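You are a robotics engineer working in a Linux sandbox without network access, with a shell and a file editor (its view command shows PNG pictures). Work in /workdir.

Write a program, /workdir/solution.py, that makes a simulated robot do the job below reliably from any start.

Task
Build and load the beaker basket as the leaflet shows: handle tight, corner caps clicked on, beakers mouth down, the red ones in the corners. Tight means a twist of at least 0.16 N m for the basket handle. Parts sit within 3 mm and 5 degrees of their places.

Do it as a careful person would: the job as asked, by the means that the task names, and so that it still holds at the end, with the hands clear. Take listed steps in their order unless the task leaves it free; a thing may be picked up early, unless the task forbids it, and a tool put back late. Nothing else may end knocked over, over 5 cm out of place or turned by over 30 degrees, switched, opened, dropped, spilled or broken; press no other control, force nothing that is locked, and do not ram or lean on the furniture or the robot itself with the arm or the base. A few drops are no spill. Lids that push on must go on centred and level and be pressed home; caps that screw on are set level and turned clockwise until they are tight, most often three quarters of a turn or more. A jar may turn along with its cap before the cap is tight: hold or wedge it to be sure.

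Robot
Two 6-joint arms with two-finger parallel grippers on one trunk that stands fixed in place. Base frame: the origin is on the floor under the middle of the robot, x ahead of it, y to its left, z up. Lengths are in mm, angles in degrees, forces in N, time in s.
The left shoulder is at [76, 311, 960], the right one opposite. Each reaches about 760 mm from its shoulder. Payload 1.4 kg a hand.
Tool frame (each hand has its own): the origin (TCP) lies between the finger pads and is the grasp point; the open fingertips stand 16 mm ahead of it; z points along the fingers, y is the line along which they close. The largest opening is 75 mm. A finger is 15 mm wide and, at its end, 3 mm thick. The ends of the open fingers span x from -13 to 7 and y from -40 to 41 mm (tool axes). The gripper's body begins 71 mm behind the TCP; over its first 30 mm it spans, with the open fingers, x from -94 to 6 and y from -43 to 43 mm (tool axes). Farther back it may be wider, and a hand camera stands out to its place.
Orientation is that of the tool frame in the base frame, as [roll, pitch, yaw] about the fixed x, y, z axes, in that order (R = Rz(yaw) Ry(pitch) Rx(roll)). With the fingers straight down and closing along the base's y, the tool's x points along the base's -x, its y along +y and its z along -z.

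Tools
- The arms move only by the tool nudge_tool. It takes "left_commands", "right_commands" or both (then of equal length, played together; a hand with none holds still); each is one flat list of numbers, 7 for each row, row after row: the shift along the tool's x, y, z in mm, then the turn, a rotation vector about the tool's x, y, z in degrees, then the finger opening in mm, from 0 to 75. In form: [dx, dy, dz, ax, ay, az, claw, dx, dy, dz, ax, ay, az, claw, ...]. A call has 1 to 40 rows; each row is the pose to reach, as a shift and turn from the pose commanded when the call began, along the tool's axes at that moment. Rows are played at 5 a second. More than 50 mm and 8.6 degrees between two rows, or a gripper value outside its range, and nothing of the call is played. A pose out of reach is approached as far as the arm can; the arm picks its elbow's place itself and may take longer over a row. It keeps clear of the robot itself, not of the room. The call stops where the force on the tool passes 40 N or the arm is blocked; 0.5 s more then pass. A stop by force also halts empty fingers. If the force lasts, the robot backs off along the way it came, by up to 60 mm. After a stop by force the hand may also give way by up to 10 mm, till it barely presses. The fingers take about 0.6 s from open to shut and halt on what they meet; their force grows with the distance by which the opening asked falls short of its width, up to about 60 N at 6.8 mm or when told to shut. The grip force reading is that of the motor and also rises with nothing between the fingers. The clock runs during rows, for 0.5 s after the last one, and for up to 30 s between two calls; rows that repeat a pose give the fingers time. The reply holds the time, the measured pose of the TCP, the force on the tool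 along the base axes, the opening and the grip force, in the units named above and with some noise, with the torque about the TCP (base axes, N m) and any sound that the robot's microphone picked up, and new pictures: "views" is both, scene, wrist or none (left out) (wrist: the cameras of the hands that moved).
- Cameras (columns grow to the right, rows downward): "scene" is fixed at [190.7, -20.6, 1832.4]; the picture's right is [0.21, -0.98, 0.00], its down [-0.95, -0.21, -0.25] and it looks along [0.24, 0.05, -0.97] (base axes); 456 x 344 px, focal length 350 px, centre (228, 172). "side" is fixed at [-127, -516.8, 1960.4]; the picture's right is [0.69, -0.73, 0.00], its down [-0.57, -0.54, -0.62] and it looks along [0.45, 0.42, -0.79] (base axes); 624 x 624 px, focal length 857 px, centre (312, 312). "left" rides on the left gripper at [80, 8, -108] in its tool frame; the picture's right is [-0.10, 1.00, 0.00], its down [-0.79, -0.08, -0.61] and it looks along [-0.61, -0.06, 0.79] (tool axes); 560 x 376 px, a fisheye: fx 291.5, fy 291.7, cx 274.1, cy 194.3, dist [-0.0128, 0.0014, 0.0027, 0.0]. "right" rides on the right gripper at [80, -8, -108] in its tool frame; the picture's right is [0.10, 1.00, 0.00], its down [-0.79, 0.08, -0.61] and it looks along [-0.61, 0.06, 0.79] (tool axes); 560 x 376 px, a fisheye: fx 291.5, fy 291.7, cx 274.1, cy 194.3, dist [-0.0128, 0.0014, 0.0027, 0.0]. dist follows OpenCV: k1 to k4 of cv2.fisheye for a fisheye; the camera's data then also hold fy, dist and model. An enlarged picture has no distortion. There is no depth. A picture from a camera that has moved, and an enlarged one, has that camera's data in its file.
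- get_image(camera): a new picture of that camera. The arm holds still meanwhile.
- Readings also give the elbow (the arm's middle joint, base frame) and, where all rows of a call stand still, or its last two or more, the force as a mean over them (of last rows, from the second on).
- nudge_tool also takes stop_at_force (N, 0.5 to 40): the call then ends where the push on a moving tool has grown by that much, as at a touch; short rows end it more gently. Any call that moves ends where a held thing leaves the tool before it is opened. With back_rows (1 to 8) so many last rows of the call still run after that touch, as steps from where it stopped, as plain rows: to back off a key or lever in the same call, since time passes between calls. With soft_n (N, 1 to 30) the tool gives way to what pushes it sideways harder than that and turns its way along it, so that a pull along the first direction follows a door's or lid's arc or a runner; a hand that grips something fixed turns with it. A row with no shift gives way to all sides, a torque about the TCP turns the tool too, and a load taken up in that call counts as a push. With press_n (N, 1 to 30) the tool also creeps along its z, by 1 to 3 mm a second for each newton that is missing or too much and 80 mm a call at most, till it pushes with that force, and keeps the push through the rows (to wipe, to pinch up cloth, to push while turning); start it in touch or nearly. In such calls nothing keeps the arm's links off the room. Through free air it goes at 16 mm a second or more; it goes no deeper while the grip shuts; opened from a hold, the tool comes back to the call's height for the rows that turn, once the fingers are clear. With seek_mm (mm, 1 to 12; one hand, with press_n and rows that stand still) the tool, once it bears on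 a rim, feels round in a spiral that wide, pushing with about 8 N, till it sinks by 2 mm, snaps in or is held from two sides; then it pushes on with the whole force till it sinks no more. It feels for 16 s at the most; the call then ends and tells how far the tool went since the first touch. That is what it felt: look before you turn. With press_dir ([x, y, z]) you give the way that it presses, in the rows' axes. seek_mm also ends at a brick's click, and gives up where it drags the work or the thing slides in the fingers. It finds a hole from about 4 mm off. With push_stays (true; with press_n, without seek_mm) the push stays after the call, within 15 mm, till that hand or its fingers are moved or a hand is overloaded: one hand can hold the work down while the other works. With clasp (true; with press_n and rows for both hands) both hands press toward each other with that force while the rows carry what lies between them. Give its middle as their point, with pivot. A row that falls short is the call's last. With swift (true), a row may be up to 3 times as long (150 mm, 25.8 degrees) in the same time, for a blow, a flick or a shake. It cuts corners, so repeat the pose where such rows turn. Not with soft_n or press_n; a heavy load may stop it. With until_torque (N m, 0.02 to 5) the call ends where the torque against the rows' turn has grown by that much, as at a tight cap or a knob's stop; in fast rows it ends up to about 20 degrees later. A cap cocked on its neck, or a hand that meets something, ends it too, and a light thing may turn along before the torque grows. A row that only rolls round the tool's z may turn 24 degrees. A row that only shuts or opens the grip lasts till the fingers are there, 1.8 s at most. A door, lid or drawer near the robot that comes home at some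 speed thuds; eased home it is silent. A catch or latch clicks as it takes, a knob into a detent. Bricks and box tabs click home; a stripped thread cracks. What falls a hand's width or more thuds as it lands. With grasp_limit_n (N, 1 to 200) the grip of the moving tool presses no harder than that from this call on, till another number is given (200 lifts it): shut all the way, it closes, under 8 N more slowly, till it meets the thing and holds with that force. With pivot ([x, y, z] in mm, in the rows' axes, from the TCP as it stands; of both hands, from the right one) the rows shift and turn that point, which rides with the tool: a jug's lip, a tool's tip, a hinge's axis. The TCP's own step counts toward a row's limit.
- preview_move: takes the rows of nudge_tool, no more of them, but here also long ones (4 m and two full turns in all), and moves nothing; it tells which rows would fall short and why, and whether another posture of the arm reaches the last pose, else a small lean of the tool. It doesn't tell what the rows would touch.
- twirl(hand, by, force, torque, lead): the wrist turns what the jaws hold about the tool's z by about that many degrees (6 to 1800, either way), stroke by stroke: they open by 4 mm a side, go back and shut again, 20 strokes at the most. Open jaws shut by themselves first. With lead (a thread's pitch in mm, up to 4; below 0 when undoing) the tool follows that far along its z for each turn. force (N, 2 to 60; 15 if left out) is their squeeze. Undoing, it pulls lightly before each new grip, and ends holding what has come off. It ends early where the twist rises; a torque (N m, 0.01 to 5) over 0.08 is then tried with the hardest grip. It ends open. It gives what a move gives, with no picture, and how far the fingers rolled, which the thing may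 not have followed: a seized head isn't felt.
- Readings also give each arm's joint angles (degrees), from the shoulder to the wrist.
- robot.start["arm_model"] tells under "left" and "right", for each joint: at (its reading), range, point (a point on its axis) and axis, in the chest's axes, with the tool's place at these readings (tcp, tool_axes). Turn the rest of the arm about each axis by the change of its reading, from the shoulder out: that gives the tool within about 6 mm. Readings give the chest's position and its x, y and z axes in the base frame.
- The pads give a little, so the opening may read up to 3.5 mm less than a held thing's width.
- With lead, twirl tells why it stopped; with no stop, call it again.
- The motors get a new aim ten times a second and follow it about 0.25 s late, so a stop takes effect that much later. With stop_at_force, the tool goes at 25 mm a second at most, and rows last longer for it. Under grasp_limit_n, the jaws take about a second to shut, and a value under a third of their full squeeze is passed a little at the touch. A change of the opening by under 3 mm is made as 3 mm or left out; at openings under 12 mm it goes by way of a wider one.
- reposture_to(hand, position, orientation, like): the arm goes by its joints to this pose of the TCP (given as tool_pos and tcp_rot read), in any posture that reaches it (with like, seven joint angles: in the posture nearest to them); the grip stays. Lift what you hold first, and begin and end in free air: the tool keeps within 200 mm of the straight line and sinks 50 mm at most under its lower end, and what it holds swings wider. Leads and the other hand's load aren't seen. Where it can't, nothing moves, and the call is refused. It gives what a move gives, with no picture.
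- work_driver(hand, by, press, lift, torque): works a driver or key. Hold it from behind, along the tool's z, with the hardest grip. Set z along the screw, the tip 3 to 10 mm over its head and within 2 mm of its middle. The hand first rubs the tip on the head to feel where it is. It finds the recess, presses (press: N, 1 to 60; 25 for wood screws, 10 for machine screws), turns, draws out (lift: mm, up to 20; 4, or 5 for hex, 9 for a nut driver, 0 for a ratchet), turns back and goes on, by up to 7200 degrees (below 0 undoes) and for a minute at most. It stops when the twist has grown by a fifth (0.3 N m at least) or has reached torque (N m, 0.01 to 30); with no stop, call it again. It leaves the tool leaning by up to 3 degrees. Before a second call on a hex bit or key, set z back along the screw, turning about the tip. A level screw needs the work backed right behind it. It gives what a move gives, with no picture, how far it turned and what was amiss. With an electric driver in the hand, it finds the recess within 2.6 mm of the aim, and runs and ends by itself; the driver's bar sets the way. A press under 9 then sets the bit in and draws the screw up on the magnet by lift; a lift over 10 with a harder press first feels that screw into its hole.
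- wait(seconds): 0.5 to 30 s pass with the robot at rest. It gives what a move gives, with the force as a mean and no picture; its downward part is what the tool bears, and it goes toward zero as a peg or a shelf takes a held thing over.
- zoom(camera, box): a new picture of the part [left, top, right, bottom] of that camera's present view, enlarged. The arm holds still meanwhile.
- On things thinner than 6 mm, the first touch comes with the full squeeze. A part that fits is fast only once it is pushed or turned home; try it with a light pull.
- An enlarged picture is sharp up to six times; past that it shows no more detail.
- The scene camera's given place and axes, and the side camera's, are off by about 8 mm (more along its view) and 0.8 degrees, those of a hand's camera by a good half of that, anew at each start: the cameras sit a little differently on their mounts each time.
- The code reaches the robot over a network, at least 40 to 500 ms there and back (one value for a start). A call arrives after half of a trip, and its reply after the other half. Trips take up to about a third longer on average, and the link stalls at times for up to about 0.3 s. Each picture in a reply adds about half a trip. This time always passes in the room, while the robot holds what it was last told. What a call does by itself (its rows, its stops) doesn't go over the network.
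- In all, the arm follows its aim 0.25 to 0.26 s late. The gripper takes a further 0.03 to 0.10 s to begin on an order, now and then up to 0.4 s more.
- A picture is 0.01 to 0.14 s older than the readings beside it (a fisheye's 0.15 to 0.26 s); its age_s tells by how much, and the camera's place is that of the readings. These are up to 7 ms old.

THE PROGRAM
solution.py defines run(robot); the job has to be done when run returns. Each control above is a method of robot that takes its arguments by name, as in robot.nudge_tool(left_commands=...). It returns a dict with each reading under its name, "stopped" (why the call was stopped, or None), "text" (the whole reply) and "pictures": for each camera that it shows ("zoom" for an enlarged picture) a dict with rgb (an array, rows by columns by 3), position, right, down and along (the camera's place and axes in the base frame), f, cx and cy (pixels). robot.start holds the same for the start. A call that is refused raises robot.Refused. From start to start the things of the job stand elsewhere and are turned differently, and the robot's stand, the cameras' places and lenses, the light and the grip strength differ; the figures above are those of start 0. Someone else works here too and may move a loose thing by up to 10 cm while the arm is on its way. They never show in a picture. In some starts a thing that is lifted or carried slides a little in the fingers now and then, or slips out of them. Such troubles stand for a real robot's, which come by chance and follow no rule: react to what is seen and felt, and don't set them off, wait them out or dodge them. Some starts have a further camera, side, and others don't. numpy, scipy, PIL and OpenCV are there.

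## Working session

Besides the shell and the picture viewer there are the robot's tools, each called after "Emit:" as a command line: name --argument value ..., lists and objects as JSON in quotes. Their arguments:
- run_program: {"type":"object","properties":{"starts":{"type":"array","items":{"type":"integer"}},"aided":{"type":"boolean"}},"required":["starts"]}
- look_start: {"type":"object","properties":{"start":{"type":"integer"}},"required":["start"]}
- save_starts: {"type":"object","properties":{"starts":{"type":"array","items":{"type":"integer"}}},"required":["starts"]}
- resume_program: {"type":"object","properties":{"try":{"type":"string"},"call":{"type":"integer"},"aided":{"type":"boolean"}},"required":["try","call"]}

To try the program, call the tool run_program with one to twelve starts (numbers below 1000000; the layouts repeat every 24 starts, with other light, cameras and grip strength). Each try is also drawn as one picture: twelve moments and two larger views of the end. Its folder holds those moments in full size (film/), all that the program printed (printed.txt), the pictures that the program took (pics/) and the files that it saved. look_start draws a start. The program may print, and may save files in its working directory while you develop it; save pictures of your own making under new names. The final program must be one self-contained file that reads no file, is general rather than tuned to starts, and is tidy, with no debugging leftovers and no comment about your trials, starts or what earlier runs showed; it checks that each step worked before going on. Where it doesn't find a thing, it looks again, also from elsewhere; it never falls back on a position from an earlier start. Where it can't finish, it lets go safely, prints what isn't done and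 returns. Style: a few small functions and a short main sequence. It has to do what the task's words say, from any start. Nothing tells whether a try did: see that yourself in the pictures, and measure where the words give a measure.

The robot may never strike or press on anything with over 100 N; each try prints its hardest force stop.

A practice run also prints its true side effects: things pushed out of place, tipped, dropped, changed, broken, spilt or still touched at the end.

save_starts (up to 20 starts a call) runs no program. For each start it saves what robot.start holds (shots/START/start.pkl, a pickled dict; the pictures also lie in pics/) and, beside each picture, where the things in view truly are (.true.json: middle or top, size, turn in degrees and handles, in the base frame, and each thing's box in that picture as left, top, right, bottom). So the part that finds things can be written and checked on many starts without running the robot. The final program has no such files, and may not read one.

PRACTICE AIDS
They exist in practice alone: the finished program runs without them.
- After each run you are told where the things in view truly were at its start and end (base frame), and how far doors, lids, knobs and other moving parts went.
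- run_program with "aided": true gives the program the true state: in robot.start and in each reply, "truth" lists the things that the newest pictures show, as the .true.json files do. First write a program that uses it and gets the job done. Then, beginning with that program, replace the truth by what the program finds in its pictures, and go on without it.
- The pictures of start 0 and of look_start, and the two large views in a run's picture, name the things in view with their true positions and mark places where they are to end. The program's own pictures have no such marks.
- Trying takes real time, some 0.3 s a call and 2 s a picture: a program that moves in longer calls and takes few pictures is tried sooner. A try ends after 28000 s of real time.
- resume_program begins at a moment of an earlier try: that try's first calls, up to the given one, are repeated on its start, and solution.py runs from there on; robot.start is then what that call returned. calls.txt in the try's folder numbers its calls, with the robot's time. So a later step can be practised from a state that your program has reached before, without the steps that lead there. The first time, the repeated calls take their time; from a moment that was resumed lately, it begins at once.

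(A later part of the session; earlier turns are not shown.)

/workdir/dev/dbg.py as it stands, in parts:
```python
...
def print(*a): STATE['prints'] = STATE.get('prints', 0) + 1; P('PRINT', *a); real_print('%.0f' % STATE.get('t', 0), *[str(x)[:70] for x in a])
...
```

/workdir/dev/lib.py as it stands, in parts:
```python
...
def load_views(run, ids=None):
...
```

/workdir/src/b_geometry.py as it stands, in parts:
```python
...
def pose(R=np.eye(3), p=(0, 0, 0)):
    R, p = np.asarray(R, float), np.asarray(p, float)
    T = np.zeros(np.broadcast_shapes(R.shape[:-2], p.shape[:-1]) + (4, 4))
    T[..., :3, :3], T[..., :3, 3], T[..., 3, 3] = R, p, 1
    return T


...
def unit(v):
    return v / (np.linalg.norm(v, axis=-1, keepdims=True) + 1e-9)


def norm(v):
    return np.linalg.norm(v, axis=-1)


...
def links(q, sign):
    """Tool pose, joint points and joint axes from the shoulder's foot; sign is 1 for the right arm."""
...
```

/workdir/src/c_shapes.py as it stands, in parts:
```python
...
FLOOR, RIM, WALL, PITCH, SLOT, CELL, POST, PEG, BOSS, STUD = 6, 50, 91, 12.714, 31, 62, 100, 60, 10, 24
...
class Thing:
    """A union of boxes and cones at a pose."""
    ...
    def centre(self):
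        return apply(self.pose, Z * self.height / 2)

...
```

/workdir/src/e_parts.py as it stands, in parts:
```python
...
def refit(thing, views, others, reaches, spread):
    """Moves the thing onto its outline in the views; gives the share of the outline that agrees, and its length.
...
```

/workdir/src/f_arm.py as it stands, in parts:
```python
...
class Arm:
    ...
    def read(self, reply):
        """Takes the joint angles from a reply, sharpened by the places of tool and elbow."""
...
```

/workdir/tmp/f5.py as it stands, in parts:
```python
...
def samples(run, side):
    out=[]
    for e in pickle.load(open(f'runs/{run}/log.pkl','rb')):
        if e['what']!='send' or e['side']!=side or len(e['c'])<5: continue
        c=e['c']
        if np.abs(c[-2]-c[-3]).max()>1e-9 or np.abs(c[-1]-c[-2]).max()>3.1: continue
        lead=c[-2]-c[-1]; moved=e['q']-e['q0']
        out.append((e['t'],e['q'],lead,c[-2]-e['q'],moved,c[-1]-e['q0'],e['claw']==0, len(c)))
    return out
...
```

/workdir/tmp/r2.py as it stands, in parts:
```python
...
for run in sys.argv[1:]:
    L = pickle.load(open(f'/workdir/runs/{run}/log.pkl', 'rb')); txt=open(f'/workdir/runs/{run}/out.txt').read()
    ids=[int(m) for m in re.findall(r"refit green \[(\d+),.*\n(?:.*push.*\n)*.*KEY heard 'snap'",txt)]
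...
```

```bash
cd /workdir && grep -v -E "learn|stops so far" runs/023_start25/out.txt | awk '$1>900' | head -90 | cut -c1-200
```

```text
 901.1   grip (0, 50) 18.1 44.5
 903.5   line [-139.37 -228.53   63.02] err [ 0.99  0.27  0.01  0.02  0.04 -0.07]
 906.8   refit green [207, 208, 209] 0.77 95 at [-101.3   -97.25   88.78] moved [ 0.96  0.87 -0.59  0.01 -0.03  0.  ]
 906.8   refit green [207, 208, 209] 0.75 108 at [-101.14  -96.91   88.34] moved [ 1.13  1.22 -0.99  0.63 -0.95  0.06]
 909.6   line [-101.21 -100.53   62.95] err [ 0.52 -0.24 -1.05  0.17  0.09  0.33]
 909.6   align 1 calls [ -0.53  -3.07 -15.28] -> [-0.53  0.25  1.05 -0.17 -0.09 -0.33]
 909.6   refit green [210, 211, 212] 0.76 104 at [-100.41  -99.21   71.91] moved [-0.03  0.22 -0.4   0.   -0.01  0.  ]
 909.6   refit green [210, 211, 212] 0.76 104 at [-100.37  -99.13   71.8 ] moved [ 0.01  0.3  -0.51  0.15 -0.17  0.02]
 917.2   align 4 calls [-1.33 -1.1   1.59] -> [-0.37 -0.13  1.4   0.2  -0.15 -0.07]
 917.2   refit green [213, 214, 215] 0.77 105 at [-101.15  -99.95   71.71] moved [0.04 0.1  0.03 0.   0.   0.  ]
 917.2   refit green [213, 214, 215] 0.78 104 at [-101.15  -99.92   71.68] moved [ 0.04  0.13 -0.    0.13  0.2   0.02]
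 920.0   line [-101.03  -98.92   54.67] err [ 0.71  1.36  0.68  0.39 -0.18  0.01]
 924.9   push [-0. -0. -3.] [-101.03  -98.92   54.67] -> [-101.54  -98.53   50.56] F 
 924.9   refit green [216, 217, 218] 0.78 104 at [-101.36  -98.17   60.11] moved [-0.01  0.01  0.15 -0.    0.01  0.  ]
 924.9   refit green [216, 217, 218] 0.78 104 at [-101.37  -98.16   60.11] moved [-0.02  0.02  0.15  0.04  0.26  0.05]
 928.4 KEY heard 'snap'
 928.4   push [ -0.  -0. -12.] [-101.37  -98.12   50.61] -> [-101.31  -97.21   49.67] F snap
 929.7   grip (29.6,) 30.0 0.0
 931.8   line [-101.22  -97.69  104.94] err [ 1.48  0.91 -1.86  0.03  0.11  0.02]
 931.8   TRUE divider [ -2. -32.  32.] yaw 0.0 tilt 0
 931.8 CHECKPOINT 642 8
 931.8 PLAN green [-100.45   99.71   50.  ]  right from [ -49.68 -289.79   10.22] tilt 30 cost 4.7 at [ 0.   0.  12.5] rooms [13.3   3.97] open 40.0 q [  6.  32. 123.   0.  87.  -1.] [51. 54. 67. 33. 
 936.5   refit green [219, 220, 221] 0.86 157 at [ -49.28 -290.1    10.81] moved [ 0.4  -0.32  0.59  0.    0.04 -0.2 ]
 940.0   line [ -50.47 -290.02   36.29] err [-1.2   0.08 -1.52 -0.19  0.47 -0.15]
 940.0   align 1 calls [  2.36   1.52 -20.73] -> [ 1.19 -0.08  1.53  0.19 -0.47  0.15]
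 942.1   line [ -51.16 -290.36   12.  ] err [-1.9  -0.27 -1.8  -0.26  0.6   0.01]
 943.8   align 1 calls [1.88 0.26 1.82] -> [-0.26  0.3   0.96  0.23 -0.09 -0.06]
 945.5   grip (0, 50) 18.1 45.3
 947.9   line [ -47.12 -289.92   63.65] err [ 2.08  0.62  0.34 -0.04 -0.18 -0.05]
 953.4   refit green [222, 223, 224] 0.79 72 at [-100.41  104.1    92.11] moved [ 1.4   1.54 -0.81  0.01 -0.02 -0.  ]
 953.4   refit green [222, 223, 224] 0.86 71 at [-100.02  105.25   91.6 ] moved [ 1.82  2.72 -1.19  1.82 -1.66  0.08]
 956.2   line [-100.47   99.06   64.76] err [-0.02 -0.65  0.76  0.04  0.16  0.01]
 956.2   align 1 calls [ -0.08  -4.44 -18.62] -> [ 0.02  0.65 -0.76 -0.04 -0.16 -0.01]
 956.2   refit green [225, 226, 227] 0.81 75 at [-99.53  99.    73.34] moved [ 0.26  0.76 -0.66  0.02 -0.02  0.  ]
 956.2   refit green [225, 226, 227] 0.83 77 at [-99.33  99.67  73.07] moved [ 0.47  1.44 -0.9   1.03 -0.85  0.05]
 959.0   line [-99.87  99.98  57.52] err [ 0.57  0.25  3.53  0.31 -0.13 -0.01]
 964.0 KEY heard 'snap'
 964.0   push [-0. -0. -3.] [-99.87  99.98  57.52] -> [-101.08   99.38   50.93] F snap
 965.2   grip (29.7,) 30.2 0.1
 967.3   line [-101.2    98.46  105.45] err [ 1.25  1.34 -3.55  0.1  -0.07 -0.04]
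 967.3   TRUE corner cap [-101.   99.   60.] yaw -59.0 tilt 0
 967.3 CHECKPOINT 666 9
 967.3 PLAN red [ 60.5  -63.33   6.  ]  left from [ 50.64 252.08  37.06] tilt 35 cost 4.7 at [ 0.  0. 58.] rooms [13.07  5.48] open 60.0 q [  2.  32. 108.   2.  92.   2.] [ 32.  55.  65.  23.  80. -14
 982.8   BASKET [-1.27 -1.41 -0.13] share 0.79 0.79 1
 982.8   refit red [228, 229, 230] 0.90 125 at [ 50.44 252.82  36.99] moved [-0.2   0.74 -0.07  0.1  -0.02 -0.02]
 986.1   line [ 51.11 253.81  83.73] err [ 0.67  0.99  0.74  0.14 -0.07 -0.06]
 986.1   align 1 calls [  0.59  -1.11 -19.57] -> [-0.67 -0.99 -0.74 -0.14  0.07  0.06]
 988.0   line [ 50.5  253.44  58.5 ] err [ 0.06  0.62 -0.49 -0.    0.1   0.21]
 988.0   align 0 calls [-0.06 -0.62  0.49] -> [-0.06 -0.62  0.49  0.   -0.1  -0.21]
 990.7   grip (0, 18) 39.1 15.5
 993.3   line [ 48.16 254.03  57.61] err [-2.32  0.32 -5.36  0.05  0.54  0.01]
1000.2   refit red [231, 232, 233] 0.90 161 at [ 60.66 -62.79 107.46] moved [ 0.73 -0.75 -1.   -0.13 -0.11 -0.  ]
1000.2   refit red [231, 232, 233] 0.90 161 at [ 60.69 -62.8  107.47] moved [ 0.77 -0.77 -0.98 -0.46 -0.41 -0.16]
1002.8   align 1 calls [ 0.12 -0.78 -3.46] -> [ 0.43  0.05  1.3   0.01 -0.64  0.14]
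1002.8   refit red [234, 235, 236] 0.90 160 at [ 60.39 -63.74 102.31] moved [ 0.28 -0.13 -0.2  -0.06 -0.07 -0.  ]
1002.8   refit red [234, 235, 236] 0.91 160 at [ 60.37 -63.72 102.34] moved [ 0.27 -0.11 -0.18 -0.16 -0.28 -0.08]
1006.2   line [ 60.77 -63.69  12.58] err [ 0.18 -0.14  1.58  0.02  0.02  0.15]
1012.9   align 4 calls [-0.18  0.14 -4.08] -> [-0.58 -0.24  0.72  0.04 -0.2  -0.02]
1012.9   refit red [237, 238, 239] 0.70 45 at [ 60.48 -62.62  43.57] moved [-0.38  0.47  0.07  0.    0.01 -0.  ]
1012.9   refit red [237, 238, 239] 0.72 43 at [ 62.   -63.62  43.28] moved [ 1.14 -0.55 -0.13 -4.12 -2.71 -0.02]
1014.9   grip (50.6,) 50.2 0.0
1017.0   line [ 59.89 -62.4  103.03] err [-0.04  0.19 -8.21  0.33  0.55 -0.03]
1017.0   refit red [240, 241, 242] 0.83 90 at [ 60.44 -63.09  42.75] moved [-0.05 -0.47  0.75 -0.24 -0.11  0.06]
1017.0   SITS red [-0.15  0.46  0.75] tilt 0.3
1017.0   TRUE juice beaker [ 61. -63.  42.] yaw 41.0 tilt 180
1017.0 CHECKPOINT 699 10
1017.0 PLAN blue [60.73 -1.55  6.  ]  left from [-18.35 262.52  36.86] tilt 30 cost 5.1 at [ 0.  0. 63.] rooms [13.71  4.33] open 60.0 q [  0.  22. 120.   5.  91.   1.] [29. 50. 71. 25. 90. -0.]
1025.1   refit blue [243, 244, 245] 0.81 155 at [-18.6  263.28  37.22] moved [-0.24  0.76  0.37 -0.06  0.06 -0.53]
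1028.3   line [-17.78 262.65  88.09] err [ 0.82 -0.63 -0.14  0.06  0.23 -0.16]
1028.3   align 1 calls [ -2.14   2.66 -20.62] -> [-0.82  0.63  0.13 -0.06 -0.23  0.16]
1030.4   line [-18.14 262.57  63.32] err [ 0.46 -0.71 -0.9  -0.13  0.14  0.17]
1030.4   align 0 calls [-0.46  0.71  0.91] -> [-0.46  0.71  0.91  0.13 -0.14 -0.17]
1033.0   grip (0, 18) 38.0 15.6
1035.5   line [-21.94 262.01  57.99] err [-3.39 -0.66 -5.21  0.02  0.53 -0.03]
1039.6   refit blue [246, 247, 248] 0.78 159 at [ 55.31   0.86 100.61] moved [ 0.89 -0.45 -0.7  -0.06 -0.09 -0.  ]
1039.6   refit blue [246, 247, 248] 0.79 159 at [ 55.32   0.88 100.62] moved [ 0.91 -0.44 -0.69 -0.19 -0.27 -0.17]
1042.2   line [61.83 -2.49 67.64] err [ 1.09 -0.94 -0.36 -0.15 -0.17  0.  ]
1042.2   align 1 calls [ 6.17 -2.77  3.38] -> [-1.09  0.94  0.36  0.15  0.17 -0.  ]
1042.2   refit blue [249, 250, 251] 0.80 157 at [ 61.87  -2.68 103.49] moved [ 0.09 -0.18 -0.05 -0.06 -0.06 -0.  ]
1042.2   refit blue [249, 250, 251] 0.80 157 at [ 61.82  -2.67 103.56] moved [ 0.04 -0.17  0.02 -0.33 -0.15 -0.03]
1045.6   line [60.18 -1.85 12.08] err [-0.56 -0.3   1.08  0.   -0.15  0.05]
1049.0   align 2 calls [ 0.55  0.3  -3.58] -> [ 0.09 -0.75  0.1  -0.31  0.15 -0.14]
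1049.0   refit blue [252, 253, 254] 0.77 82 at [60.11 -0.66 44.59] moved [-0.43  0.34  0.19 -0.03 -0.04  0.  ]
1049.0   refit blue [252, 253, 254] 0.78 81 at [60.1  -0.74 44.63] moved [-0.44  0.26  0.22 -0.19 -0.18  0.02]
1051.1   grip (49.5,) 49.0 0.0
1053.2   line [ 59.98  -0.61 111.22] err [-0.05 -0.12 -5.02  0.05  0.22 -0.06]
1053.2   refit blue [255, 256, 257] 0.80 93 at [60.62  1.54 42.85] moved [ 0.5   2.2   0.84 -0.21 -0.06  0.07]
1053.2   OFF blue [-0.11  3.09  0.85] tilt 0.3
1053.2   TRUE juice beaker [61.  2. 42.] yaw 70.0 tilt 180
1053.2 CHECKPOINT 729 10
```

```bash
cd /workdir && cat > tmp/g1.py <<'EOF'
exec(open('dev/lib.py').read())
import re
for run in sorted(glob.glob('runs/023_*')):
    L=pickle.load(open(run+'/log.pkl','rb'))
    lines=open(run+'/out.txt').read().splitlines()
    for i,e in enumerate(L):
        if e['what']=='refit' and e['kind'] in('red','blue') and tuple(e['reaches'])==(6,3,2,1.5):
            T0,T=e['T0'],e['T']
            if np.abs(T0[:2,3]).max()>80: continue
            S=[x for x in L[:i] if x['what']=='send']
            up,op,before=S[-1],S[-2],S[-3]
            sg=1 if up['side']=='right' else -1
            A=links(before['q'],sg)[0]; B=links(op['q'],sg)[0]; C=links(up['q'],sg)[0]
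            R=[x for x in L[:i] if x['what']=='refit'][-2:]
            y=unit(A[:3,1]*(1,1,0)); x=np.cross(y,Z)
            d=T[:3,3]+T[:3,2]*36-T0[:3,3]-T0[:3,2]*36
            t=[l for l in lines if abs(float(l[:6]) - e['t'])<.06 and ('SITS' in l or 'OFF' in l)] if 1 else ''
            hi=[r for r in R if np.allclose(r['T'][:3,:3],T0[:3,:3],atol=2e-3)]
            print(run[-2:],'%5.0f'%e['t'],up['side'][0],T0[:2,3].round(),'shift x %5.1f y %5.1f'%(d@x,d@y),'| open move',(np.array([x,y,Z])@(B-A)[:3,3]).round(1),'up',(np.array([x,y,Z])@(C-B)[:3,3]).round(1),'h %.1f'%((R[0]['T'][2,3])-6),'tilt',(np.degrees(np.array([x,y])@T0[:3,2])).round(1),'w %.1f'%before['w'], t[0][7:40] if t else '')
EOF
sed -i 's/t=\[l for l in lines if abs(float(l\[:6\]) - e\[.t.\])<.06 and (.SITS. in l or .OFF. in l)\]/t=[l for l in lines if ("SITS" in l or "OFF" in l) and abs(float(l[:6]) - e["t"])<.06]/' tmp/g1.py; python3 tmp/g1.py
```

```text
25  1017 l [ 60. -63.] shift x   0.3 y  -0.3 | open move [ 0.  -0.4 -0.1] up [ 0.   1.1 37.3] h 1.6 tilt [0.1 0.2] w 39.1   SITS red [-0.15  0.46  0.75] ti
25  1053 l [60. -0.] shift x  -0.6 y   2.2 | open move [-0.   0.3 -0. ] up [ 0.2  0.7 40.4] h 2.6 tilt [-0.  -0.3] w 38.0   OFF blue [-0.11  3.09  0.85] ti
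25  1095 l [60. -1.] shift x  -0.4 y  -1.0 | open move [-0.2 -0.5  0.1] up [-0.1  2.1 40. ] h 4.2 tilt [0.  0.2] w 37.4   SITS blue [-1.06 -0.44  0.78] t
25  1132 l [61. 60.] shift x   0.3 y  -0.9 | open move [-0.  0. -0.] up [-1.2  0.6 41.5] h 2.1 tilt [-0.2  0.7] w 36.7   SITS red [-0.3  -0.56  0.55] ti
25  1170 l [ -1. -63.] shift x   0.0 y  -0.0 | open move [-0.2  0.3 -0.1] up [ 1.   0.2 42.6] h 1.3 tilt [-0.2  0. ] w 37.8   SITS blue [-0.08  0.19  0.81] t
25  1206 l [-2. 61.] shift x  -0.2 y  -0.2 | open move [-0.1 -0.1  0. ] up [ 0.3  1.3 43.8] h 1.3 tilt [-0.1  0.2] w 37.0   SITS blue [-0.62  0.67  0.44] t
25  1238 l [-63. -64.] shift x   0.3 y  -0.4 | open move [ 0.1 -0.3  0. ] up [-0.6  1.1 42.1] h 3.2 tilt [-0.2  0.5] w 37.8   SITS red [ 0.7  -0.67  0.46] ti
25  1280 l [-64.  -0.] shift x   0.3 y  -0.5 | open move [-0.1 -0.1  0. ] up [ 0.8  1.4 43. ] h 0.7 tilt [-0.   0.4] w 38.4   SITS blue [-0.33  0.46  0.53] t
25  1327 l [-63.  61.] shift x  -0.5 y  -0.0 | open move [-0.1 -0.1 -0. ] up [ 0.9  0.7 44.2] h 1.7 tilt [-0.1  0.4] w 36.7   SITS red [-0.43  0.53  0.29] ti
26   853 r [ 64. -59.] shift x   0.5 y   0.1 | open move [ 0.1  0.2 -0. ] up [ 0.2 -0.7 42. ] h 1.7 tilt [-0.2  0.1] w 39.3   SITS red [0.77 0.77 0.65] tilt 
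26   896 l [63.  3.] shift x   0.4 y   1.0 | open move [-0.   0.1  0.1] up [-0.1  0.7 40.8] h 0.5 tilt [ 0.1 -0.2] w 36.7   SITS blue [0.33 1.1  0.44] tilt
26   939 l [63. 64.] shift x   2.1 y   0.1 | open move [-0.1  0.2 -0. ] up [ 0.8  0.4 42.1] h 2.6 tilt [-0.7  0.4] w 38.6   SITS red [ 1.43 -1.63  0.57] ti
26   975 l [  1. -58.] shift x   0.6 y   0.2 | open move [-0.   0.1  0. ] up [ 0.2  0.9 42.1] h 1.5 tilt [ 0.1 -0.4] w 37.6   SITS blue [0.42 0.14 0.69] tilt
26  1020 l [ 1. 65.] shift x   0.8 y  -0.7 | open move [-0.1  0.2 -0.1] up [ 0.2 -0.3 43. ] h 3.7 tilt [-0.2  0.4] w 38.4   SITS blue [-0.51 -0.53  0.66] t
26  1062 l [-60. -59.] shift x   2.3 y  -0.0 | open move [-0.   0.2 -0. ] up [ 0.3  0.3 42.7] h 2.2 tilt [-0.5 -0.1] w 36.7   OFF red [ 1.79 -1.64  0.47] til
26  1100 r [-61. -59.] shift x  -0.7 y  -0.2 | open move [ 0.1 -0.1  0.2] up [ 0.5 -0.8 43.7] h 4.4 tilt [-0.1 -0. ] w 36.7   SITS red [-0.39 -1.08  0.61] ti
26  1139 l [-61.   4.] shift x   0.9 y  -0.4 | open move [-0.  -0.2 -0. ] up [ 0.1  0.1 43. ] h 3.6 tilt [-0.  0.] w 38.4   SITS blue [-0.31 -0.24  0.22] t
26  1174 l [-60.  66.] shift x   0.2 y   0.8 | open move [-0.  -0.1 -0. ] up [ 0.6  0.7 43. ] h 3.2 tilt [-0.2 -0. ] w 37.6   SITS red [1.23 0.84 0.1 ] tilt 
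26  1230 l [64. 65.] shift x   0.2 y   0.1 | open move [-0.1  0.  -0.1] up [ 0.8  0.5 42.5] h 3.2 tilt [-0.3  0. ] w 37.6   SITS red [ 0.69 -0.21  0.29] ti
32   930 l [ 60. -62.] shift x   0.3 y   0.6 | open move [-0.1 -0.  -0. ] up [ 1.6  0.6 43. ] h 1.9 tilt [0.1 0.1] w 39.4   SITS red [0.39 0.12 0.67] tilt 
32   973 l [60. -1.] shift x   1.9 y  -0.5 | open move [ 0.   0.4 -0.2] up [ 1.   0.4 42. ] h 3.9 tilt [-0.2  0.3] w 38.4   SITS blue [ 0.75 -1.81  0.23] t
32  1018 l [60. 61.] shift x   0.1 y   0.1 | open move [-0.1  0.   0.4] up [ 0.5  0.1 43.8] h 1.2 tilt [ 0.5 -0.1] w 36.6   SITS red [-0.61 -0.36  0.21] ti
32  1060 l [ -2. -61.] shift x   1.2 y   0.4 | open move [ 0.1 -0.3  0.1] up [ 1.   0.6 43.4] h 1.6 tilt [ 0.4 -0.3] w 37.7   SITS blue [0.89 0.1  0.2 ] tilt
32  1103 l [-0. 62.] shift x   0.9 y  -0.1 | open move [0. 0. 0.] up [ 2.1  0.3 45.1] h 3.2 tilt [ 0.1 -0.1] w 37.1   SITS blue [ 1.23 -0.93  0.31] t
32  1137 l [-65. -61.] shift x   0.2 y  -0.2 | open move [-0.1  0.1 -0. ] up [ 1.6  0.3 44.8] h 4.5 tilt [ 0. -0.] w 36.7   SITS red [-0.98  0.26  0.45] ti
32  1184 l [-64.   1.] shift x  -0.9 y  -0.4 | open move [ 0.   0.1 -0.1] up [ 2.3  0.9 45.3] h 4.5 tilt [0.2 0.2] w 37.7   SITS blue [-1.76  1.05  0.24] t
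32  1228 l [-64.  61.] shift x  -0.4 y   1.4 | open move [0.1 0.1 0.1] up [ 2.4  0.7 46. ] h 3.7 tilt [0.1 0.1] w 38.2   SITS red [0.32 0.46 0.09] tilt 
32  1284 l [61. -0.] shift x  -0.9 y   0.4 | open move [ 0.  -0.2 -0.1] up [ 1.8  0.7 44. ] h 3.8 tilt [ 0.4 -0.1] w 38.1   SITS blue [0.03 0.67 0.12] tilt
32  1361 l [ -2. -62.] shift x   1.8 y  -0.6 | open move [0.1 0.1 0. ] up [ 0.4 -0.2 44.4] h 2.1 tilt [0.  0.1] w 36.7   SITS blue [ 0.33 -1.3   0.2 ] t
32  1414 r [ -2. -63.] shift x  -0.7 y  -0.9 | open move [-0.1  0.1 -0.1] up [-0.8 -0.5 41.5] h 3.6 tilt [0.  0.1] w 36.6   SITS blue [ 0.27 -1.61  0.91] t
32  1466 r [ -2. -63.] shift x  -0.8 y  -0.0 | open move [0.1 0.2 0.3] up [-0.6 -0.1 41. ] h 2.6 tilt [ 0.3 -0.2] w 36.7   SITS blue [-0.79 -1.21  0.83] t
33  1595 l [ 49. -65.] shift x  -0.8 y  -0.8 | open move [0.1 0.2 0.2] up [-0.8  0.6 37.4] h 2.7 tilt [0.1 1. ] w 38.4   SITS red [-1.03  1.14  0.85] ti
33  1643 l [51. -3.] shift x  -0.2 y   0.6 | open move [0.1 0.2 0.1] up [ 0.2  1.1 37.2] h 4.3 tilt [0.1 0.5] w 38.4   SITS blue [0.35 1.38 0.98] tilt
33  1695 l [53. 58.] shift x   0.6 y  -1.2 | open move [0.1 0.2 0.2] up [ 2.   1.6 41.4] h 3.9 tilt [-0.1  1.4] w 37.8   SITS red [-0.29 -1.4   0.57] ti
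33  1750 l [-11. -64.] shift x   0.6 y  -2.0 | open move [-0.1  0.3 -0.1] up [ 2.1  1.5 41.1] h 3.9 tilt [0.3 1.3] w 37.8   SITS blue [ 0.33 -1.37  0.95] t
33  1819 l [-8. 60.] shift x  -1.1 y   0.7 | open move [ 0.7 -1.2  0.6] up [ 0.2  0.3 37.1] h 3.8 tilt [ 1.3 -1. ] w 38.7   SITS blue [ 0.3  -0.12  0.4 ] t
33  1880 l [-73. -63.] shift x   1.4 y  -0.4 | open move [ 0.   0.4 -0.1] up [ 1.9  0.8 40.8] h 2.1 tilt [-0.5  1.5] w 37.1   OFF red [ 2.12 -0.98  0.78] til
33  1927 r [-74. -63.] shift x   1.1 y  -0.2 | open move [0.  0.6 0.2] up [-1.3 -0.  38.7] h 3.0 tilt [-0.   0.2] w 36.8   SITS red [0.89 0.59 0.22] tilt 
33  1990 l [-73.  -0.] shift x  -0.1 y  -0.5 | open move [0.  0.3 0.1] up [-0.1  0.9 40.8] h 2.4 tilt [-0.1  1.3] w 37.1   SITS blue [-0.23  0.46  0.78] t
33  2042 l [-72.  62.] shift x   1.3 y   0.3 | open move [0.2 0.2 0.2] up [ 0.3  0.5 40.9] h 2.6 tilt [-0.1  0.8] w 38.1   SITS red [0.4  0.31 0.54] tilt 
33  2139 l [-67. -62.] shift x  -4.4 y  -1.0 | open move [0.  0.1 0. ] up [-0.8  1.  38.3] h 59.8 tilt [-0.9 -0.2] w 36.8 
35  1083 r [ 61. -64.] shift x   0.9 y   0.0 | open move [0.  0.1 0. ] up [-0.9 -0.1 41.6] h 0.8 tilt [-0.1 -0.3] w 36.8   SITS red [0.06 1.18 0.13] tilt 
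35  1141 l [61. -2.] shift x  -0.2 y   0.4 | open move [ 0.4 -0.   0.2] up [ 2.4  0.7 43.3] h 1.7 tilt [ 0.3 -0.4] w 37.0   SITS blue [-0.64  0.63  1.07] t
35  1180 l [61. 60.] shift x  -0.5 y  -0.1 | open move [ 0.1  0.1 -0. ] up [ 0.1  0.2 38.1] h 4.1 tilt [0.1 0.2] w 37.2   SITS red [-0.78  1.27  0.79] ti
35  1227 l [  0. -64.] shift x   0.9 y  -0.8 | open move [ 0.1 -0.   0.1] up [-0.4  0.4 38.4] h 1.7 tilt [0.1 0.5] w 36.5   SITS blue [ 0.81 -0.08  0.37] t
35  1272 l [-1. 60.] shift x   0.9 y   0.3 | open move [0.1 0.  0.1] up [-0.2  0.6 40.7] h 2.0 tilt [-0.1  0.2] w 38.4   SITS blue [0.78 0.4  0.78] tilt
35  1314 l [-62. -64.] shift x  -0.1 y  -0.3 | open move [ 0.2 -0.5  0.3] up [-0.5  1.4 40.1] h 2.2 tilt [0.1 0.5] w 37.2   SITS red [0.44 0.33 0.89] tilt 
35  1354 l [-63.  -2.] shift x  -1.3 y   0.9 | open move [ 0.1 -0.1  0.1] up [ 0.4  1.9 42.2] h 2.9 tilt [ 0.1 -0.2] w 36.5   OFF blue [-0.21  2.21  0.88] ti
35  1407 r [-62.  -3.] shift x   0.7 y  -0.0 | open move [0.1 0.2 0.1] up [-0.2 -1.  43.2] h 2.1 tilt [-0.5  0.3] w 36.8   SITS blue [0.58 0.56 0.36] tilt
35  1461 l [-63.  60.] shift x  -1.6 y  -0.2 | open move [ 0.1 -0.3  0.1] up [-0.1  1.2 41.7] h 2.6 tilt [ 0.3 -0.2] w 37.2   SITS red [-1.64  1.45  0.43] ti
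35  1531 l [-62.  -3.] shift x  -1.6 y   0.1 | open move [0.1 0.4 0.1] up [-0.6  1.  41.7] h 3.7 tilt [ 0.1 -0.1] w 36.5   SITS blue [-0.05  1.39  0.9 ] t
35  1594 r [ 61. -65.] shift x  -0.2 y  -0.4 | open move [-0.   0.1 -0.1] up [ 0.  -0.8 42.4] h 2.7 tilt [-0.1 -0.1] w 36.8   SITS red [-0.42 -0.36  0.1 ] ti
35  1676 l [-0. 59.] shift x  -0.8 y   0.2 | open move [0.3 0.2 0.2] up [-0.1  0.5 39.9] h 3.5 tilt [0.1 0.1] w 38.2   SITS blue [-0.25  0.57  0.79] t
38   814 r [ 58. -61.] shift x  -0.1 y   0.5 | open move [-0.  -0.   0.1] up [ 0.8 -0.6 41.2] h 1.8 tilt [ 0.3 -0.3] w 38.2   SITS red [-1.36  0.3   0.31] ti
38   865 l [60.  2.] shift x   0.2 y  -0.4 | open move [-0.1 -0.1 -0. ] up [ 0.   1.  41.8] h 0.8 tilt [0.2 0.4] w 36.8   SITS blue [-0.04  0.16  0.32] t
38   898 l [61. 64.] shift x   0.9 y  -0.2 | open move [-0.2  0.3  0. ] up [ 0.2  1.  41.8] h 4.0 tilt [-0.3  0.3] w 36.6   SITS red [-0.12  0.25  0.75] ti
38   935 l [ -2. -60.] shift x   0.3 y   0.6 | open move [0.  0.2 0. ] up [ 0.3  0.7 41. ] h 2.7 tilt [-0.1 -0.2] w 38.2   SITS blue [ 1.08 -0.23  0.58] t
38   987 l [-1. 66.] shift x   2.1 y   0.3 | open move [ 0.2 -0.2  0.1] up [ 0.7  1.  42.3] h 3.5 tilt [-0.2  0.4] w 37.6   SITS blue [ 1.12 -0.08  0.22] t
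38  1027 l [-64. -57.] shift x   0.7 y  -0.2 | open move [-0.1 -0.3 -0.1] up [-0.2  0.5 43. ] h 3.0 tilt [-0.2 -0.1] w 38.6   SITS red [0.59 0.39 0.36] tilt 
38  1063 l [-64.   4.] shift x   0.0 y   0.1 | open move [-0.   0.2 -0. ] up [ 0.7  1.6 43.9] h 1.4 tilt [-0.1  0.1] w 37.2   SITS blue [-0.59 -0.22  0.48] t
38  1103 l [-63.  67.] shift x  -2.1 y  -1.7 | open move [-0.   0.3  0. ] up [ 1.5  1.3 44.9] h 3.1 tilt [0.2 0.3] w 36.8   OFF red [-3.36  0.9   0.3 ] til
38  1144 l [-63.  66.] shift x   1.4 y   0.2 | open move [-0.   0.2 -0. ] up [ 0.4  0.5 43.2] h 3.8 tilt [-0.1 -0. ] w 36.4   SITS red [ 0.43 -0.26  0.17] ti
39   874 r [ 61. -64.] shift x  -0.1 y   0.6 | open move [0.  0.1 0.1] up [-0.7 -0.9 40.9] h 3.0 tilt [ 0.1 -0.2] w 37.6   SITS red [-0.03  0.55  0.29] ti
39   912 r [60. -2.] shift x  -0.6 y   0.5 | open move [ 0.1 -0.5 -0. ] up [-2.4  0.6 40.7] h 3.5 tilt [ 0.3 -0.1] w 38.1   SITS blue [-1.56 -0.37  0.66] t
39   955 l [60. 61.] shift x   0.8 y   0.3 | open move [ 0.1  0.3 -0.1] up [ 1.3  0.9 42.2] h 2.9 tilt [-0.   0.4] w 38.1   SITS red [0.44 0.69 0.91] tilt 
39  1008 r [ -2. -65.] shift x  -0.5 y  -0.2 | open move [0.1 0.3 0.1] up [-2.   0.9 42.1] h 3.3 tilt [0.1 0.1] w 37.1   SITS blue [-1.   -1.1   0.79] t
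39  1054 l [-1. 61.] shift x   0.6 y   0.3 | open move [-0.  -0.2 -0. ] up [-0.9  0.7 41.5] h 2.6 tilt [-0.3 -0. ] w 37.7   SITS blue [0.78 1.07 0.76] tilt
39  1086 l [-63. -65.] shift x   0.7 y  -0.1 | open move [-0.1 -0.1 -0. ] up [ 1.  1. 44.] h 1.9 tilt [-0.3  0. ] w 37.1   SITS red [ 0.24 -1.17  0.41] ti
39  1133 l [-63.  -3.] shift x   0.0 y  -0.6 | open move [-0.1  0.3 -0. ] up [ 0.8  2.  44.3] h 2.4 tilt [-0.2  0.4] w 37.7   SITS blue [ 0.15 -0.83  0.35] t
39  1169 l [-64.  59.] shift x  -0.2 y   0.6 | open move [-0.   0.4 -0.2] up [ 1.7  1.  42.9] h 1.5 tilt [ 0.1 -0. ] w 38.2   SITS red [ 0.01 -0.48  0.21] ti
39  1217 r [ -1. -64.] shift x   1.3 y  -0.4 | open move [0.1 0.  0. ] up [-1.5  0.4 41.5] h 2.9 tilt [-0.1 -0. ] w 38.4   SITS blue [1.08 0.49 0.42] tilt
39  1268 r [-64.  -2.] shift x  -0.3 y   1.8 | open move [-0.  -0.4  0.1] up [-1.7 -1.3 41.5] h 2.9 tilt [-0.1 -0.2] w 36.6   SITS blue [-1.91  0.36  0.84] t
44   771 r [ 57. -62.] shift x  -0.7 y  -0.5 | open move [0.1 0.2 0.1] up [ 1.4 -0.5 43.5] h 2.2 tilt [-0.2  0.3] w 38.6   SITS red [-0.53 -0.81  0.31] ti
44   810 l [57. -0.] shift x  -1.6 y  -0.4 | open move [0.2 0.3 0.1] up [ 0.3 -0.3 42. ] h 1.0 tilt [ 0.3 -0. ] w 37.1   SITS blue [-1.52 -0.04  0.07] t
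44   839 l [57. 62.] shift x  -0.4 y  -0.2 | open move [ 0.  -0.1  0.3] up [-1.4 -1.  40.2] h 3.6 tilt [ 0.1 -0.1] w 36.6   SITS red [-0.22 -0.29  0.09] ti
44   875 l [ -5. -61.] shift x   0.6 y  -1.4 | open move [-0.1  0.4  0. ] up [-0.5  0.2 40.9] h 2.2 tilt [0.3 0.2] w 36.8   SITS blue [-1.11 -0.06  0.36] t
44   912 l [-6. 62.] shift x   0.9 y  -0.6 | open move [ 0.  -0.2  0. ] up [-1.9 -0.  42.4] h 3.8 tilt [-0.2  0.1] w 38.3   SITS blue [-0.61 -0.36  0.53] t
44   954 l [-66. -63.] shift x  -0.3 y   0.0 | open move [-0.   0.2 -0. ] up [-0.6  0.  39.7] h 1.3 tilt [-0.2  0. ] w 37.0   SITS red [ 0.65 -0.27  0.46] ti
44   991 l [-68.  -1.] shift x  -1.1 y  -0.2 | open move [-0.   0.1 -0.1] up [-0.7  0.2 43.6] h 3.1 tilt [-0.1 -0. ] w 36.6   SITS blue [-1.47  0.09  0.18] t
44  1058 l [-67.  62.] shift x  -1.0 y   0.6 | open move [ 0.1 -0.2 -0.3] up [ 0.2  0.8 43.4] h 3.0 tilt [ 0.1 -0.2] w 38.4   OFF red [-0.3   2.25  0.42] til
44  1083 l [-68.  61.] shift x   0.4 y   0.3 | open move [-0.1  0.1  0.1] up [-0.6 -0.2 42.6] h 4.5 tilt [-0.3 -0. ] w 38.5   SITS red [-0.64  0.1   0.57] ti
44  1129 l [-67.  -1.] shift x  -0.4 y  -0.4 | open move [-0.1  0.3 -0. ] up [ 1.1  0.2 44.2] h 4.3 tilt [-0.   0.1] w 37.0   SITS blue [-0.41  0.23  0.4 ] t
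44  1172 r [ -5. -63.] shift x  -0.4 y   0.1 | open move [-0.  -0.1 -0.1] up [ 1.9 -0.6 43.1] h 4.5 tilt [ 0.1 -0. ] w 37.8   SITS blue [-0.37 -0.49  0.59] t
47   798 r [ 60. -63.] shift x   1.4 y   0.2 | open move [-0.1 -0.2  0. ] up [-0.5 -0.1 43.1] h 4.5 tilt [-0.  -0.1] w 39.0   SITS red [0.37 0.8  0.34] tilt 
47   841 r [60. -1.] shift x   1.3 y   0.9 | open move [-0.1 -0.3 -0. ] up [-0.7 -0.2 40.8] h 2.2 tilt [-0.2 -0.2] w 37.4   SITS blue [0.84 0.63 0.69] tilt
47   880 r [59. 61.] shift x   0.8 y   0.7 | open move [0.  0.1 0. ] up [-0.1 -0.8 39.1] h 2.1 tilt [ 0.  -0.4] w 38.7   SITS red [-0.57  0.83  0.75] ti
47   917 r [ -1. -64.] shift x   0.0 y  -1.3 | open move [-0.   0.1 -0.1] up [-1.  -0.  42.2] h 2.6 tilt [ 0.1 -0. ] w 37.2   OFF blue [ 1.25 -2.08  0.55] ti
47   948 r [ -2. -62.] shift x   1.2 y   0.5 | open move [ 0.   0.1 -0. ] up [-1.2  0.6 41.9] h 2.8 tilt [-0.5 -0.1] w 37.7   SITS blue [0.8  1.26 0.5 ] tilt
47   984 l [-3. 61.] shift x   0.1 y   0.1 | open move [-0.   0.1 -0. ] up [-0.3 -0.1 41.2] h 3.6 tilt [-0.1  0.2] w 37.4   SITS blue [-0.68  0.14  1.04] t
```

```bash
cd /workdir && ls runs/023_start32 | grep -v "^ck" ; ls runs/023_start32/film | head -30; grep -v -E "learn|stops so far" runs/023_start32/out.txt | awk '$1>1225' | grep -E "SITS|OFF|PLAN|TRUE|BASKET" | cut -c1-150
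```

```text
calls.txt
film
film.png
log.pkl
out.txt
pics
printed.txt
solution.py
views.pkl
00_0s.png
01_92s.png
02_210s.png
03_421s.png
04_526s.png
05_592s.png
06_715s.png
07_876s.png
08_1062s.png
09_1230s.png
10_1363s.png
11_1489s.png
1228.1   BASKET [-1.34 -0.18 -0.27] share 0.62 0.62 26
1228.1   SITS red [0.32 0.46 0.09] tilt 0.2
1228.1   TRUE juice beaker [-64.  63.  42.] yaw 42.0 tilt 180
1242.8   SITS red [0.26 0.   1.12] tilt 0.3
1242.8   OFF blue [ 1.43 -2.45  0.59] tilt 0.5
1242.8   SITS red [-1.02 -0.63  0.85] tilt 0.2
1242.8   SITS blue [ 1.88 -0.94  0.47] tilt 0.2
1242.8   SITS blue [ 1.9  -0.52  0.53] tilt 0.3
1242.8   SITS red [0.22 0.54 0.64] tilt 0.0
1242.8   SITS blue [-0.27  0.27  0.42] tilt 0.2
1242.8   SITS red [-0.28  0.25  0.92] tilt 0.4
1242.8 PLAN blue [60.66 -0.48  6.  ]  left from [62.08 -2.93 42.59] tilt 25 cost 6.0 at [ 0.  0. 63.] rooms [5.03 4.17] open 48.0 q [29. 50. 72. 36. 8
1258.0   BASKET [-1.34 -0.18 -0.27] share 0.61 0.61 26
1270.1   BASKET [-1.34 -0.18 -0.27] share 0.61 0.61 26
1273.9   BASKET [-1.34 -0.18 -0.27] share 0.61 0.61 26
1278.3   BASKET [-1.34 -0.18 -0.27] share 0.59 0.59 26
1283.6   BASKET [-1.34 -0.18 -0.27] share 0.60 0.60 26
1283.6   SITS blue [0.03 0.67 0.12] tilt 0.0
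1283.6   TRUE juice beaker [60.  0. 42.] yaw 51.0 tilt 180
1292.1   BASKET [-1.34 -0.18 -0.27] share 0.65 0.65 26
1299.6   SITS red [0.42 0.22 1.52] tilt 0.6
1299.6   SITS blue [ 0.78 -0.06  0.25] tilt 0.1
1299.6   SITS red [-1.01 -0.67  1.39] tilt 0.3
1299.6   OFF blue [ 2.57 -0.47  0.67] tilt 0.3
1299.6   SITS blue [ 1.88 -0.6   0.71] tilt 0.5
1299.6   SITS red [ 0.08 -0.11  1.08] tilt 0.2
1299.6   SITS blue [-0.22  0.38  0.56] tilt 0.3
1299.6   SITS red [0.02 0.28 1.66] tilt 0.4
1299.6 PLAN blue [ -1.64 -62.18   6.  ]  left from [  0.93 -62.65  42.67] tilt 20 cost 5.3 at [ 0.  0. 63.] rooms [5.14 5.42] open 53.0 q [38. 50. 69.
1316.5   BASKET [-1.34 -0.18 -0.27] share 0.61 0.62 26
1330.1   BASKET [-1.34 -0.18 -0.27] share 0.60 0.60 26
1333.7   BASKET [-1.34 -0.18 -0.27] share 0.60 0.61 26
1343.2   BASKET [-1.34 -0.18 -0.27] share 0.59 0.59 26
1355.3   BASKET [-1.34 -0.18 -0.27] share 0.60 0.60 26
1360.6   BASKET [-1.34 -0.18 -0.27] share 0.61 0.61 26
1360.6   SITS blue [ 0.33 -1.3   0.2 ] tilt 0.3
1360.6   TRUE juice beaker [ -2. -64.  42.] yaw 60.0 tilt 180
1369.9   BASKET [-1.34 -0.18 -0.27] share 0.64 0.64 26
1377.3   SITS red [-0.22  0.22  1.68] tilt 0.7
1377.3   SITS blue [ 1.36 -0.56  0.37] tilt 0.1
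1377.3   SITS red [-1.05 -0.47  1.79] tilt 0.4
1377.3   OFF blue [-0.1  -2.51  0.64] tilt 0.2
1377.3   SITS blue [ 1.1  -0.9   1.05] tilt 0.6
1377.3   SITS red [-0.39 -0.06  1.71] tilt 0.3
1377.3   SITS blue [-0.63  0.55  0.92] tilt 0.4
1377.3   SITS red [-0.44  0.05  1.91] tilt 0.5
1377.3 PLAN blue [ -1.64 -62.18   6.  ]  right from [ -1.74 -64.69  42.64] tilt 25 cost 5.3 at [ 0.  0. 63.] rooms [5.97 5.42] open 53.0 q [36. 36. 95
1396.6   BASKET [-1.34 -0.18 -0.27] share 0.64 0.64 26
1400.3   BASKET [-1.34 -0.18 -0.27] share 0.63 0.63 26
1408.2   BASKET [-1.34 -0.18 -0.27] share 0.64 0.64 26
1413.5   BASKET [-1.34 -0.18 -0.27] share 0.65 0.65 26
1413.5   SITS blue [ 0.27 -1.61  0.91] tilt 0.6
1413.5   TRUE juice beaker [ -2. -64.  42.] yaw 69.0 tilt 180
1421.9   BASKET [-1.34 -0.18 -0.27] share 0.64 0.64 26
1429.8   SITS red [0.26 0.17 1.92] tilt 0.8
1429.8   SITS blue [ 1.45 -0.33  0.5 ] tilt 0.1
1429.8   SITS red [-1.08 -0.75  1.88] tilt 0.4
1429.8   OFF blue [ 0.17 -2.24  1.22] tilt 0.5
1429.8   SITS blue [ 0.84 -1.14  1.52] tilt 0.5
1429.8   SITS red [-0.25 -0.11  2.25] tilt 0.4
1429.8   SITS blue [-0.34 -0.48  1.15] tilt 0.4
1429.8   SITS red [0.27 0.43 2.39] tilt 0.5
1429.8 PLAN blue [ -1.64 -62.18   6.  ]  right from [ -1.47 -64.43  43.22] tilt 25 cost 5.2 at [ 0.  0. 63.] rooms [6.19 5.42] open 53.0 q [36. 36. 94
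1438.9   BASKET [-1.34 -0.18 -0.27] share 0.65 0.65 26
1451.3   BASKET [-1.34 -0.18 -0.27] share 0.64 0.64 26
1451.3   BASKET [-1.34 -0.18 -0.27] share 0.64 0.64 26
1461.0   BASKET [-1.34 -0.18 -0.27] share 0.64 0.64 26
1466.3   SITS blue [-0.79 -1.21  0.83] tilt 0.0
1466.3   TRUE juice beaker [ -2. -63.  42.] yaw 78.0 tilt 180
1473.9   BASKET [-1.34 -0.18 -0.27] share 0.64 0.64 26
1481.9   SITS red [-0.12  0.49  2.  ] tilt 0.9
1481.9   SITS blue [ 0.92 -0.4   0.56] tilt 0.1
1481.9   SITS red [-1.14 -0.63  1.97] tilt 0.5
1481.9   SITS blue [-0.56 -1.72  1.12] tilt 0.1
1481.9   SITS blue [ 0.67 -0.98  2.02] tilt 0.4
1481.9   SITS red [-0.29  0.25  2.59] tilt 0.4
1481.9   SITS blue [-0.82 -0.56  1.52] tilt 0.3
1481.9   SITS red [-0.02 -0.01  2.56] tilt 0.6
```

```bash
cd /workdir && cat > tmp/g2.py <<'EOF'
exec(open('dev/lib.py').read())
import re
res={}
for run in sys.argv[1:]:
    L=pickle.load(open(f'runs/{run}/log.pkl','rb'))
    tr=[(float(l[:6]),np.array(re.findall(r'-?\d+\.',l[l.index('['):l.index(']')]),float)) for l in open(f'runs/{run}/out.txt') if 'TRUE juice' in l]
    E=[e for e in L if e['what']=='refit' and e['kind'] in('red','blue') and tuple(e['reaches']) in ((6,3,2,1.5),(5,3,2,1.5)) and np.abs(e['T0'][:2,3]).max()<80]
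    V=load_views(run,{i for e in E for i in e['ids']})
    for e in E:
        c=[p for t,p in tr if t<=e['t']+.5 and norm(p[:2]-e['T'][:2,3])<10]
        if not c: continue
        views=[V[i] for i in e['ids']]; O=[Thing(*o) for o in e['others']]
        row=[e['T'][:2,3]+36*e['T'][:2,2]-c[-1][:2]]
        for sp,vs in (([3,3,.1,.1,.1,1],views),([3,3,.1,.1,.1,1],views[:1]),([3,3,.1,.1,.1,1],views[1:])):
            t=Thing(e['kind'],pose(p=np.r_[e['T0'][:2,3]+36*e['T0'][:2,2],FLOOR])); refit(t,vs,O,e['reaches'],sp); row.append(t.centre[:2]-c[-1][:2])
        res.setdefault(e['reaches'][0],[]).append(row)
        for v in views: v.masks={}
    for k,r in res.items():
        r=np.array(r); print(run,k,len(r),'rms',np.sqrt((r**2).sum(2).mean(0)),'max',norm(r).max(0),'mean',r.mean(0).ravel(),flush=True)
    res={}
EOF
python3 tmp/g2.py 023_start25 023_start26 023_start32 023_start35 023_start38 023_start39 023_start44
```

```text
023_start25 6 9 rms [0.55 0.67 0.9  1.36] max [0.94 0.94 1.17 2.26] mean [ 0.13  0.1   0.38  0.08  0.68 -0.21  0.01  0.72]
023_start25 5 8 rms [0.86 1.23 1.25 1.16] max [1.42 2.38 1.81 2.18] mean [0.46 0.08 0.58 0.68 1.02 0.33 0.2  0.73]
023_start26 6 10 rms [0.96 0.98 1.1  1.1 ] max [1.77 1.5  1.59 1.46] mean [ 0.65 -0.04  0.77  0.06  0.92 -0.05 -0.11  0.06]
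023_start26 5 16 rms [1.11 1.43 1.58 1.39] max [1.68 1.96 2.88 1.9 ] mean [ 0.66 -0.54  0.8  -0.74  1.2   0.28  0.53 -1.05]
023_start32 6 12 rms [0.91 1.02 0.95 1.35] max [1.35 1.46 1.48 2.29] mean [ 0.5   0.08  0.59  0.17  0.61  0.14 -0.01  0.4 ]
023_start32 5 40 rms [1.4  1.88 1.69 1.89] max [3.   3.13 2.61 3.04] mean [ 0.84 -0.29  1.35  0.    1.34  0.3   0.55 -0.77]
023_start35 6 12 rms [0.89 0.93 0.82 1.46] max [1.5  1.7  1.28 2.33] mean [ 0.04  0.46  0.5   0.12  0.45 -0.11 -0.7   0.56]
023_start35 5 32 rms [1.52 1.81 1.63 1.83] max [2.55 2.65 2.55 2.79] mean [0.42 0.19 0.89 0.25 0.81 0.23 0.31 0.56]
023_start38 6 9 rms [1.32 1.42 1.42 1.35] max [3.45 3.58 3.52 2.18] mean [ 0.31 -0.44  0.66 -0.54  0.71 -0.57 -0.21  0.23]
023_start38 5 8 rms [1.48 1.68 1.54 1.77] max [2.99 2.94 3.1  2.53] mean [ 0.94 -0.26  0.75 -0.16  1.29  0.12 -0.66 -0.43]
023_start39 6 10 rms [1.44 1.56 1.78 1.22] max [2.95 2.99 3.07 1.81] mean [ 0.91  0.04  1.28  0.04  1.56 -0.17  0.29 -0.05]
023_start39 5 24 rms [1.69 1.96 2.32 1.54] max [3.14 3.8  3.82 3.17] mean [ 0.93 -0.32  1.03 -0.7   1.94  0.06  0.37 -0.94]
023_start44 6 11 rms [0.83 0.93 0.94 1.35] max [1.72 1.86 1.94 2.31] mean [ 0.47  0.02  0.58 -0.04  0.66 -0.    0.48 -0.52]
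023_start44 5 24 rms [1.06 1.38 1.43 1.47] max [1.86 2.12 2.71 2.5 ] mean [ 0.31 -0.61  0.39 -1.    1.02 -0.04  0.31 -1.2 ]
```

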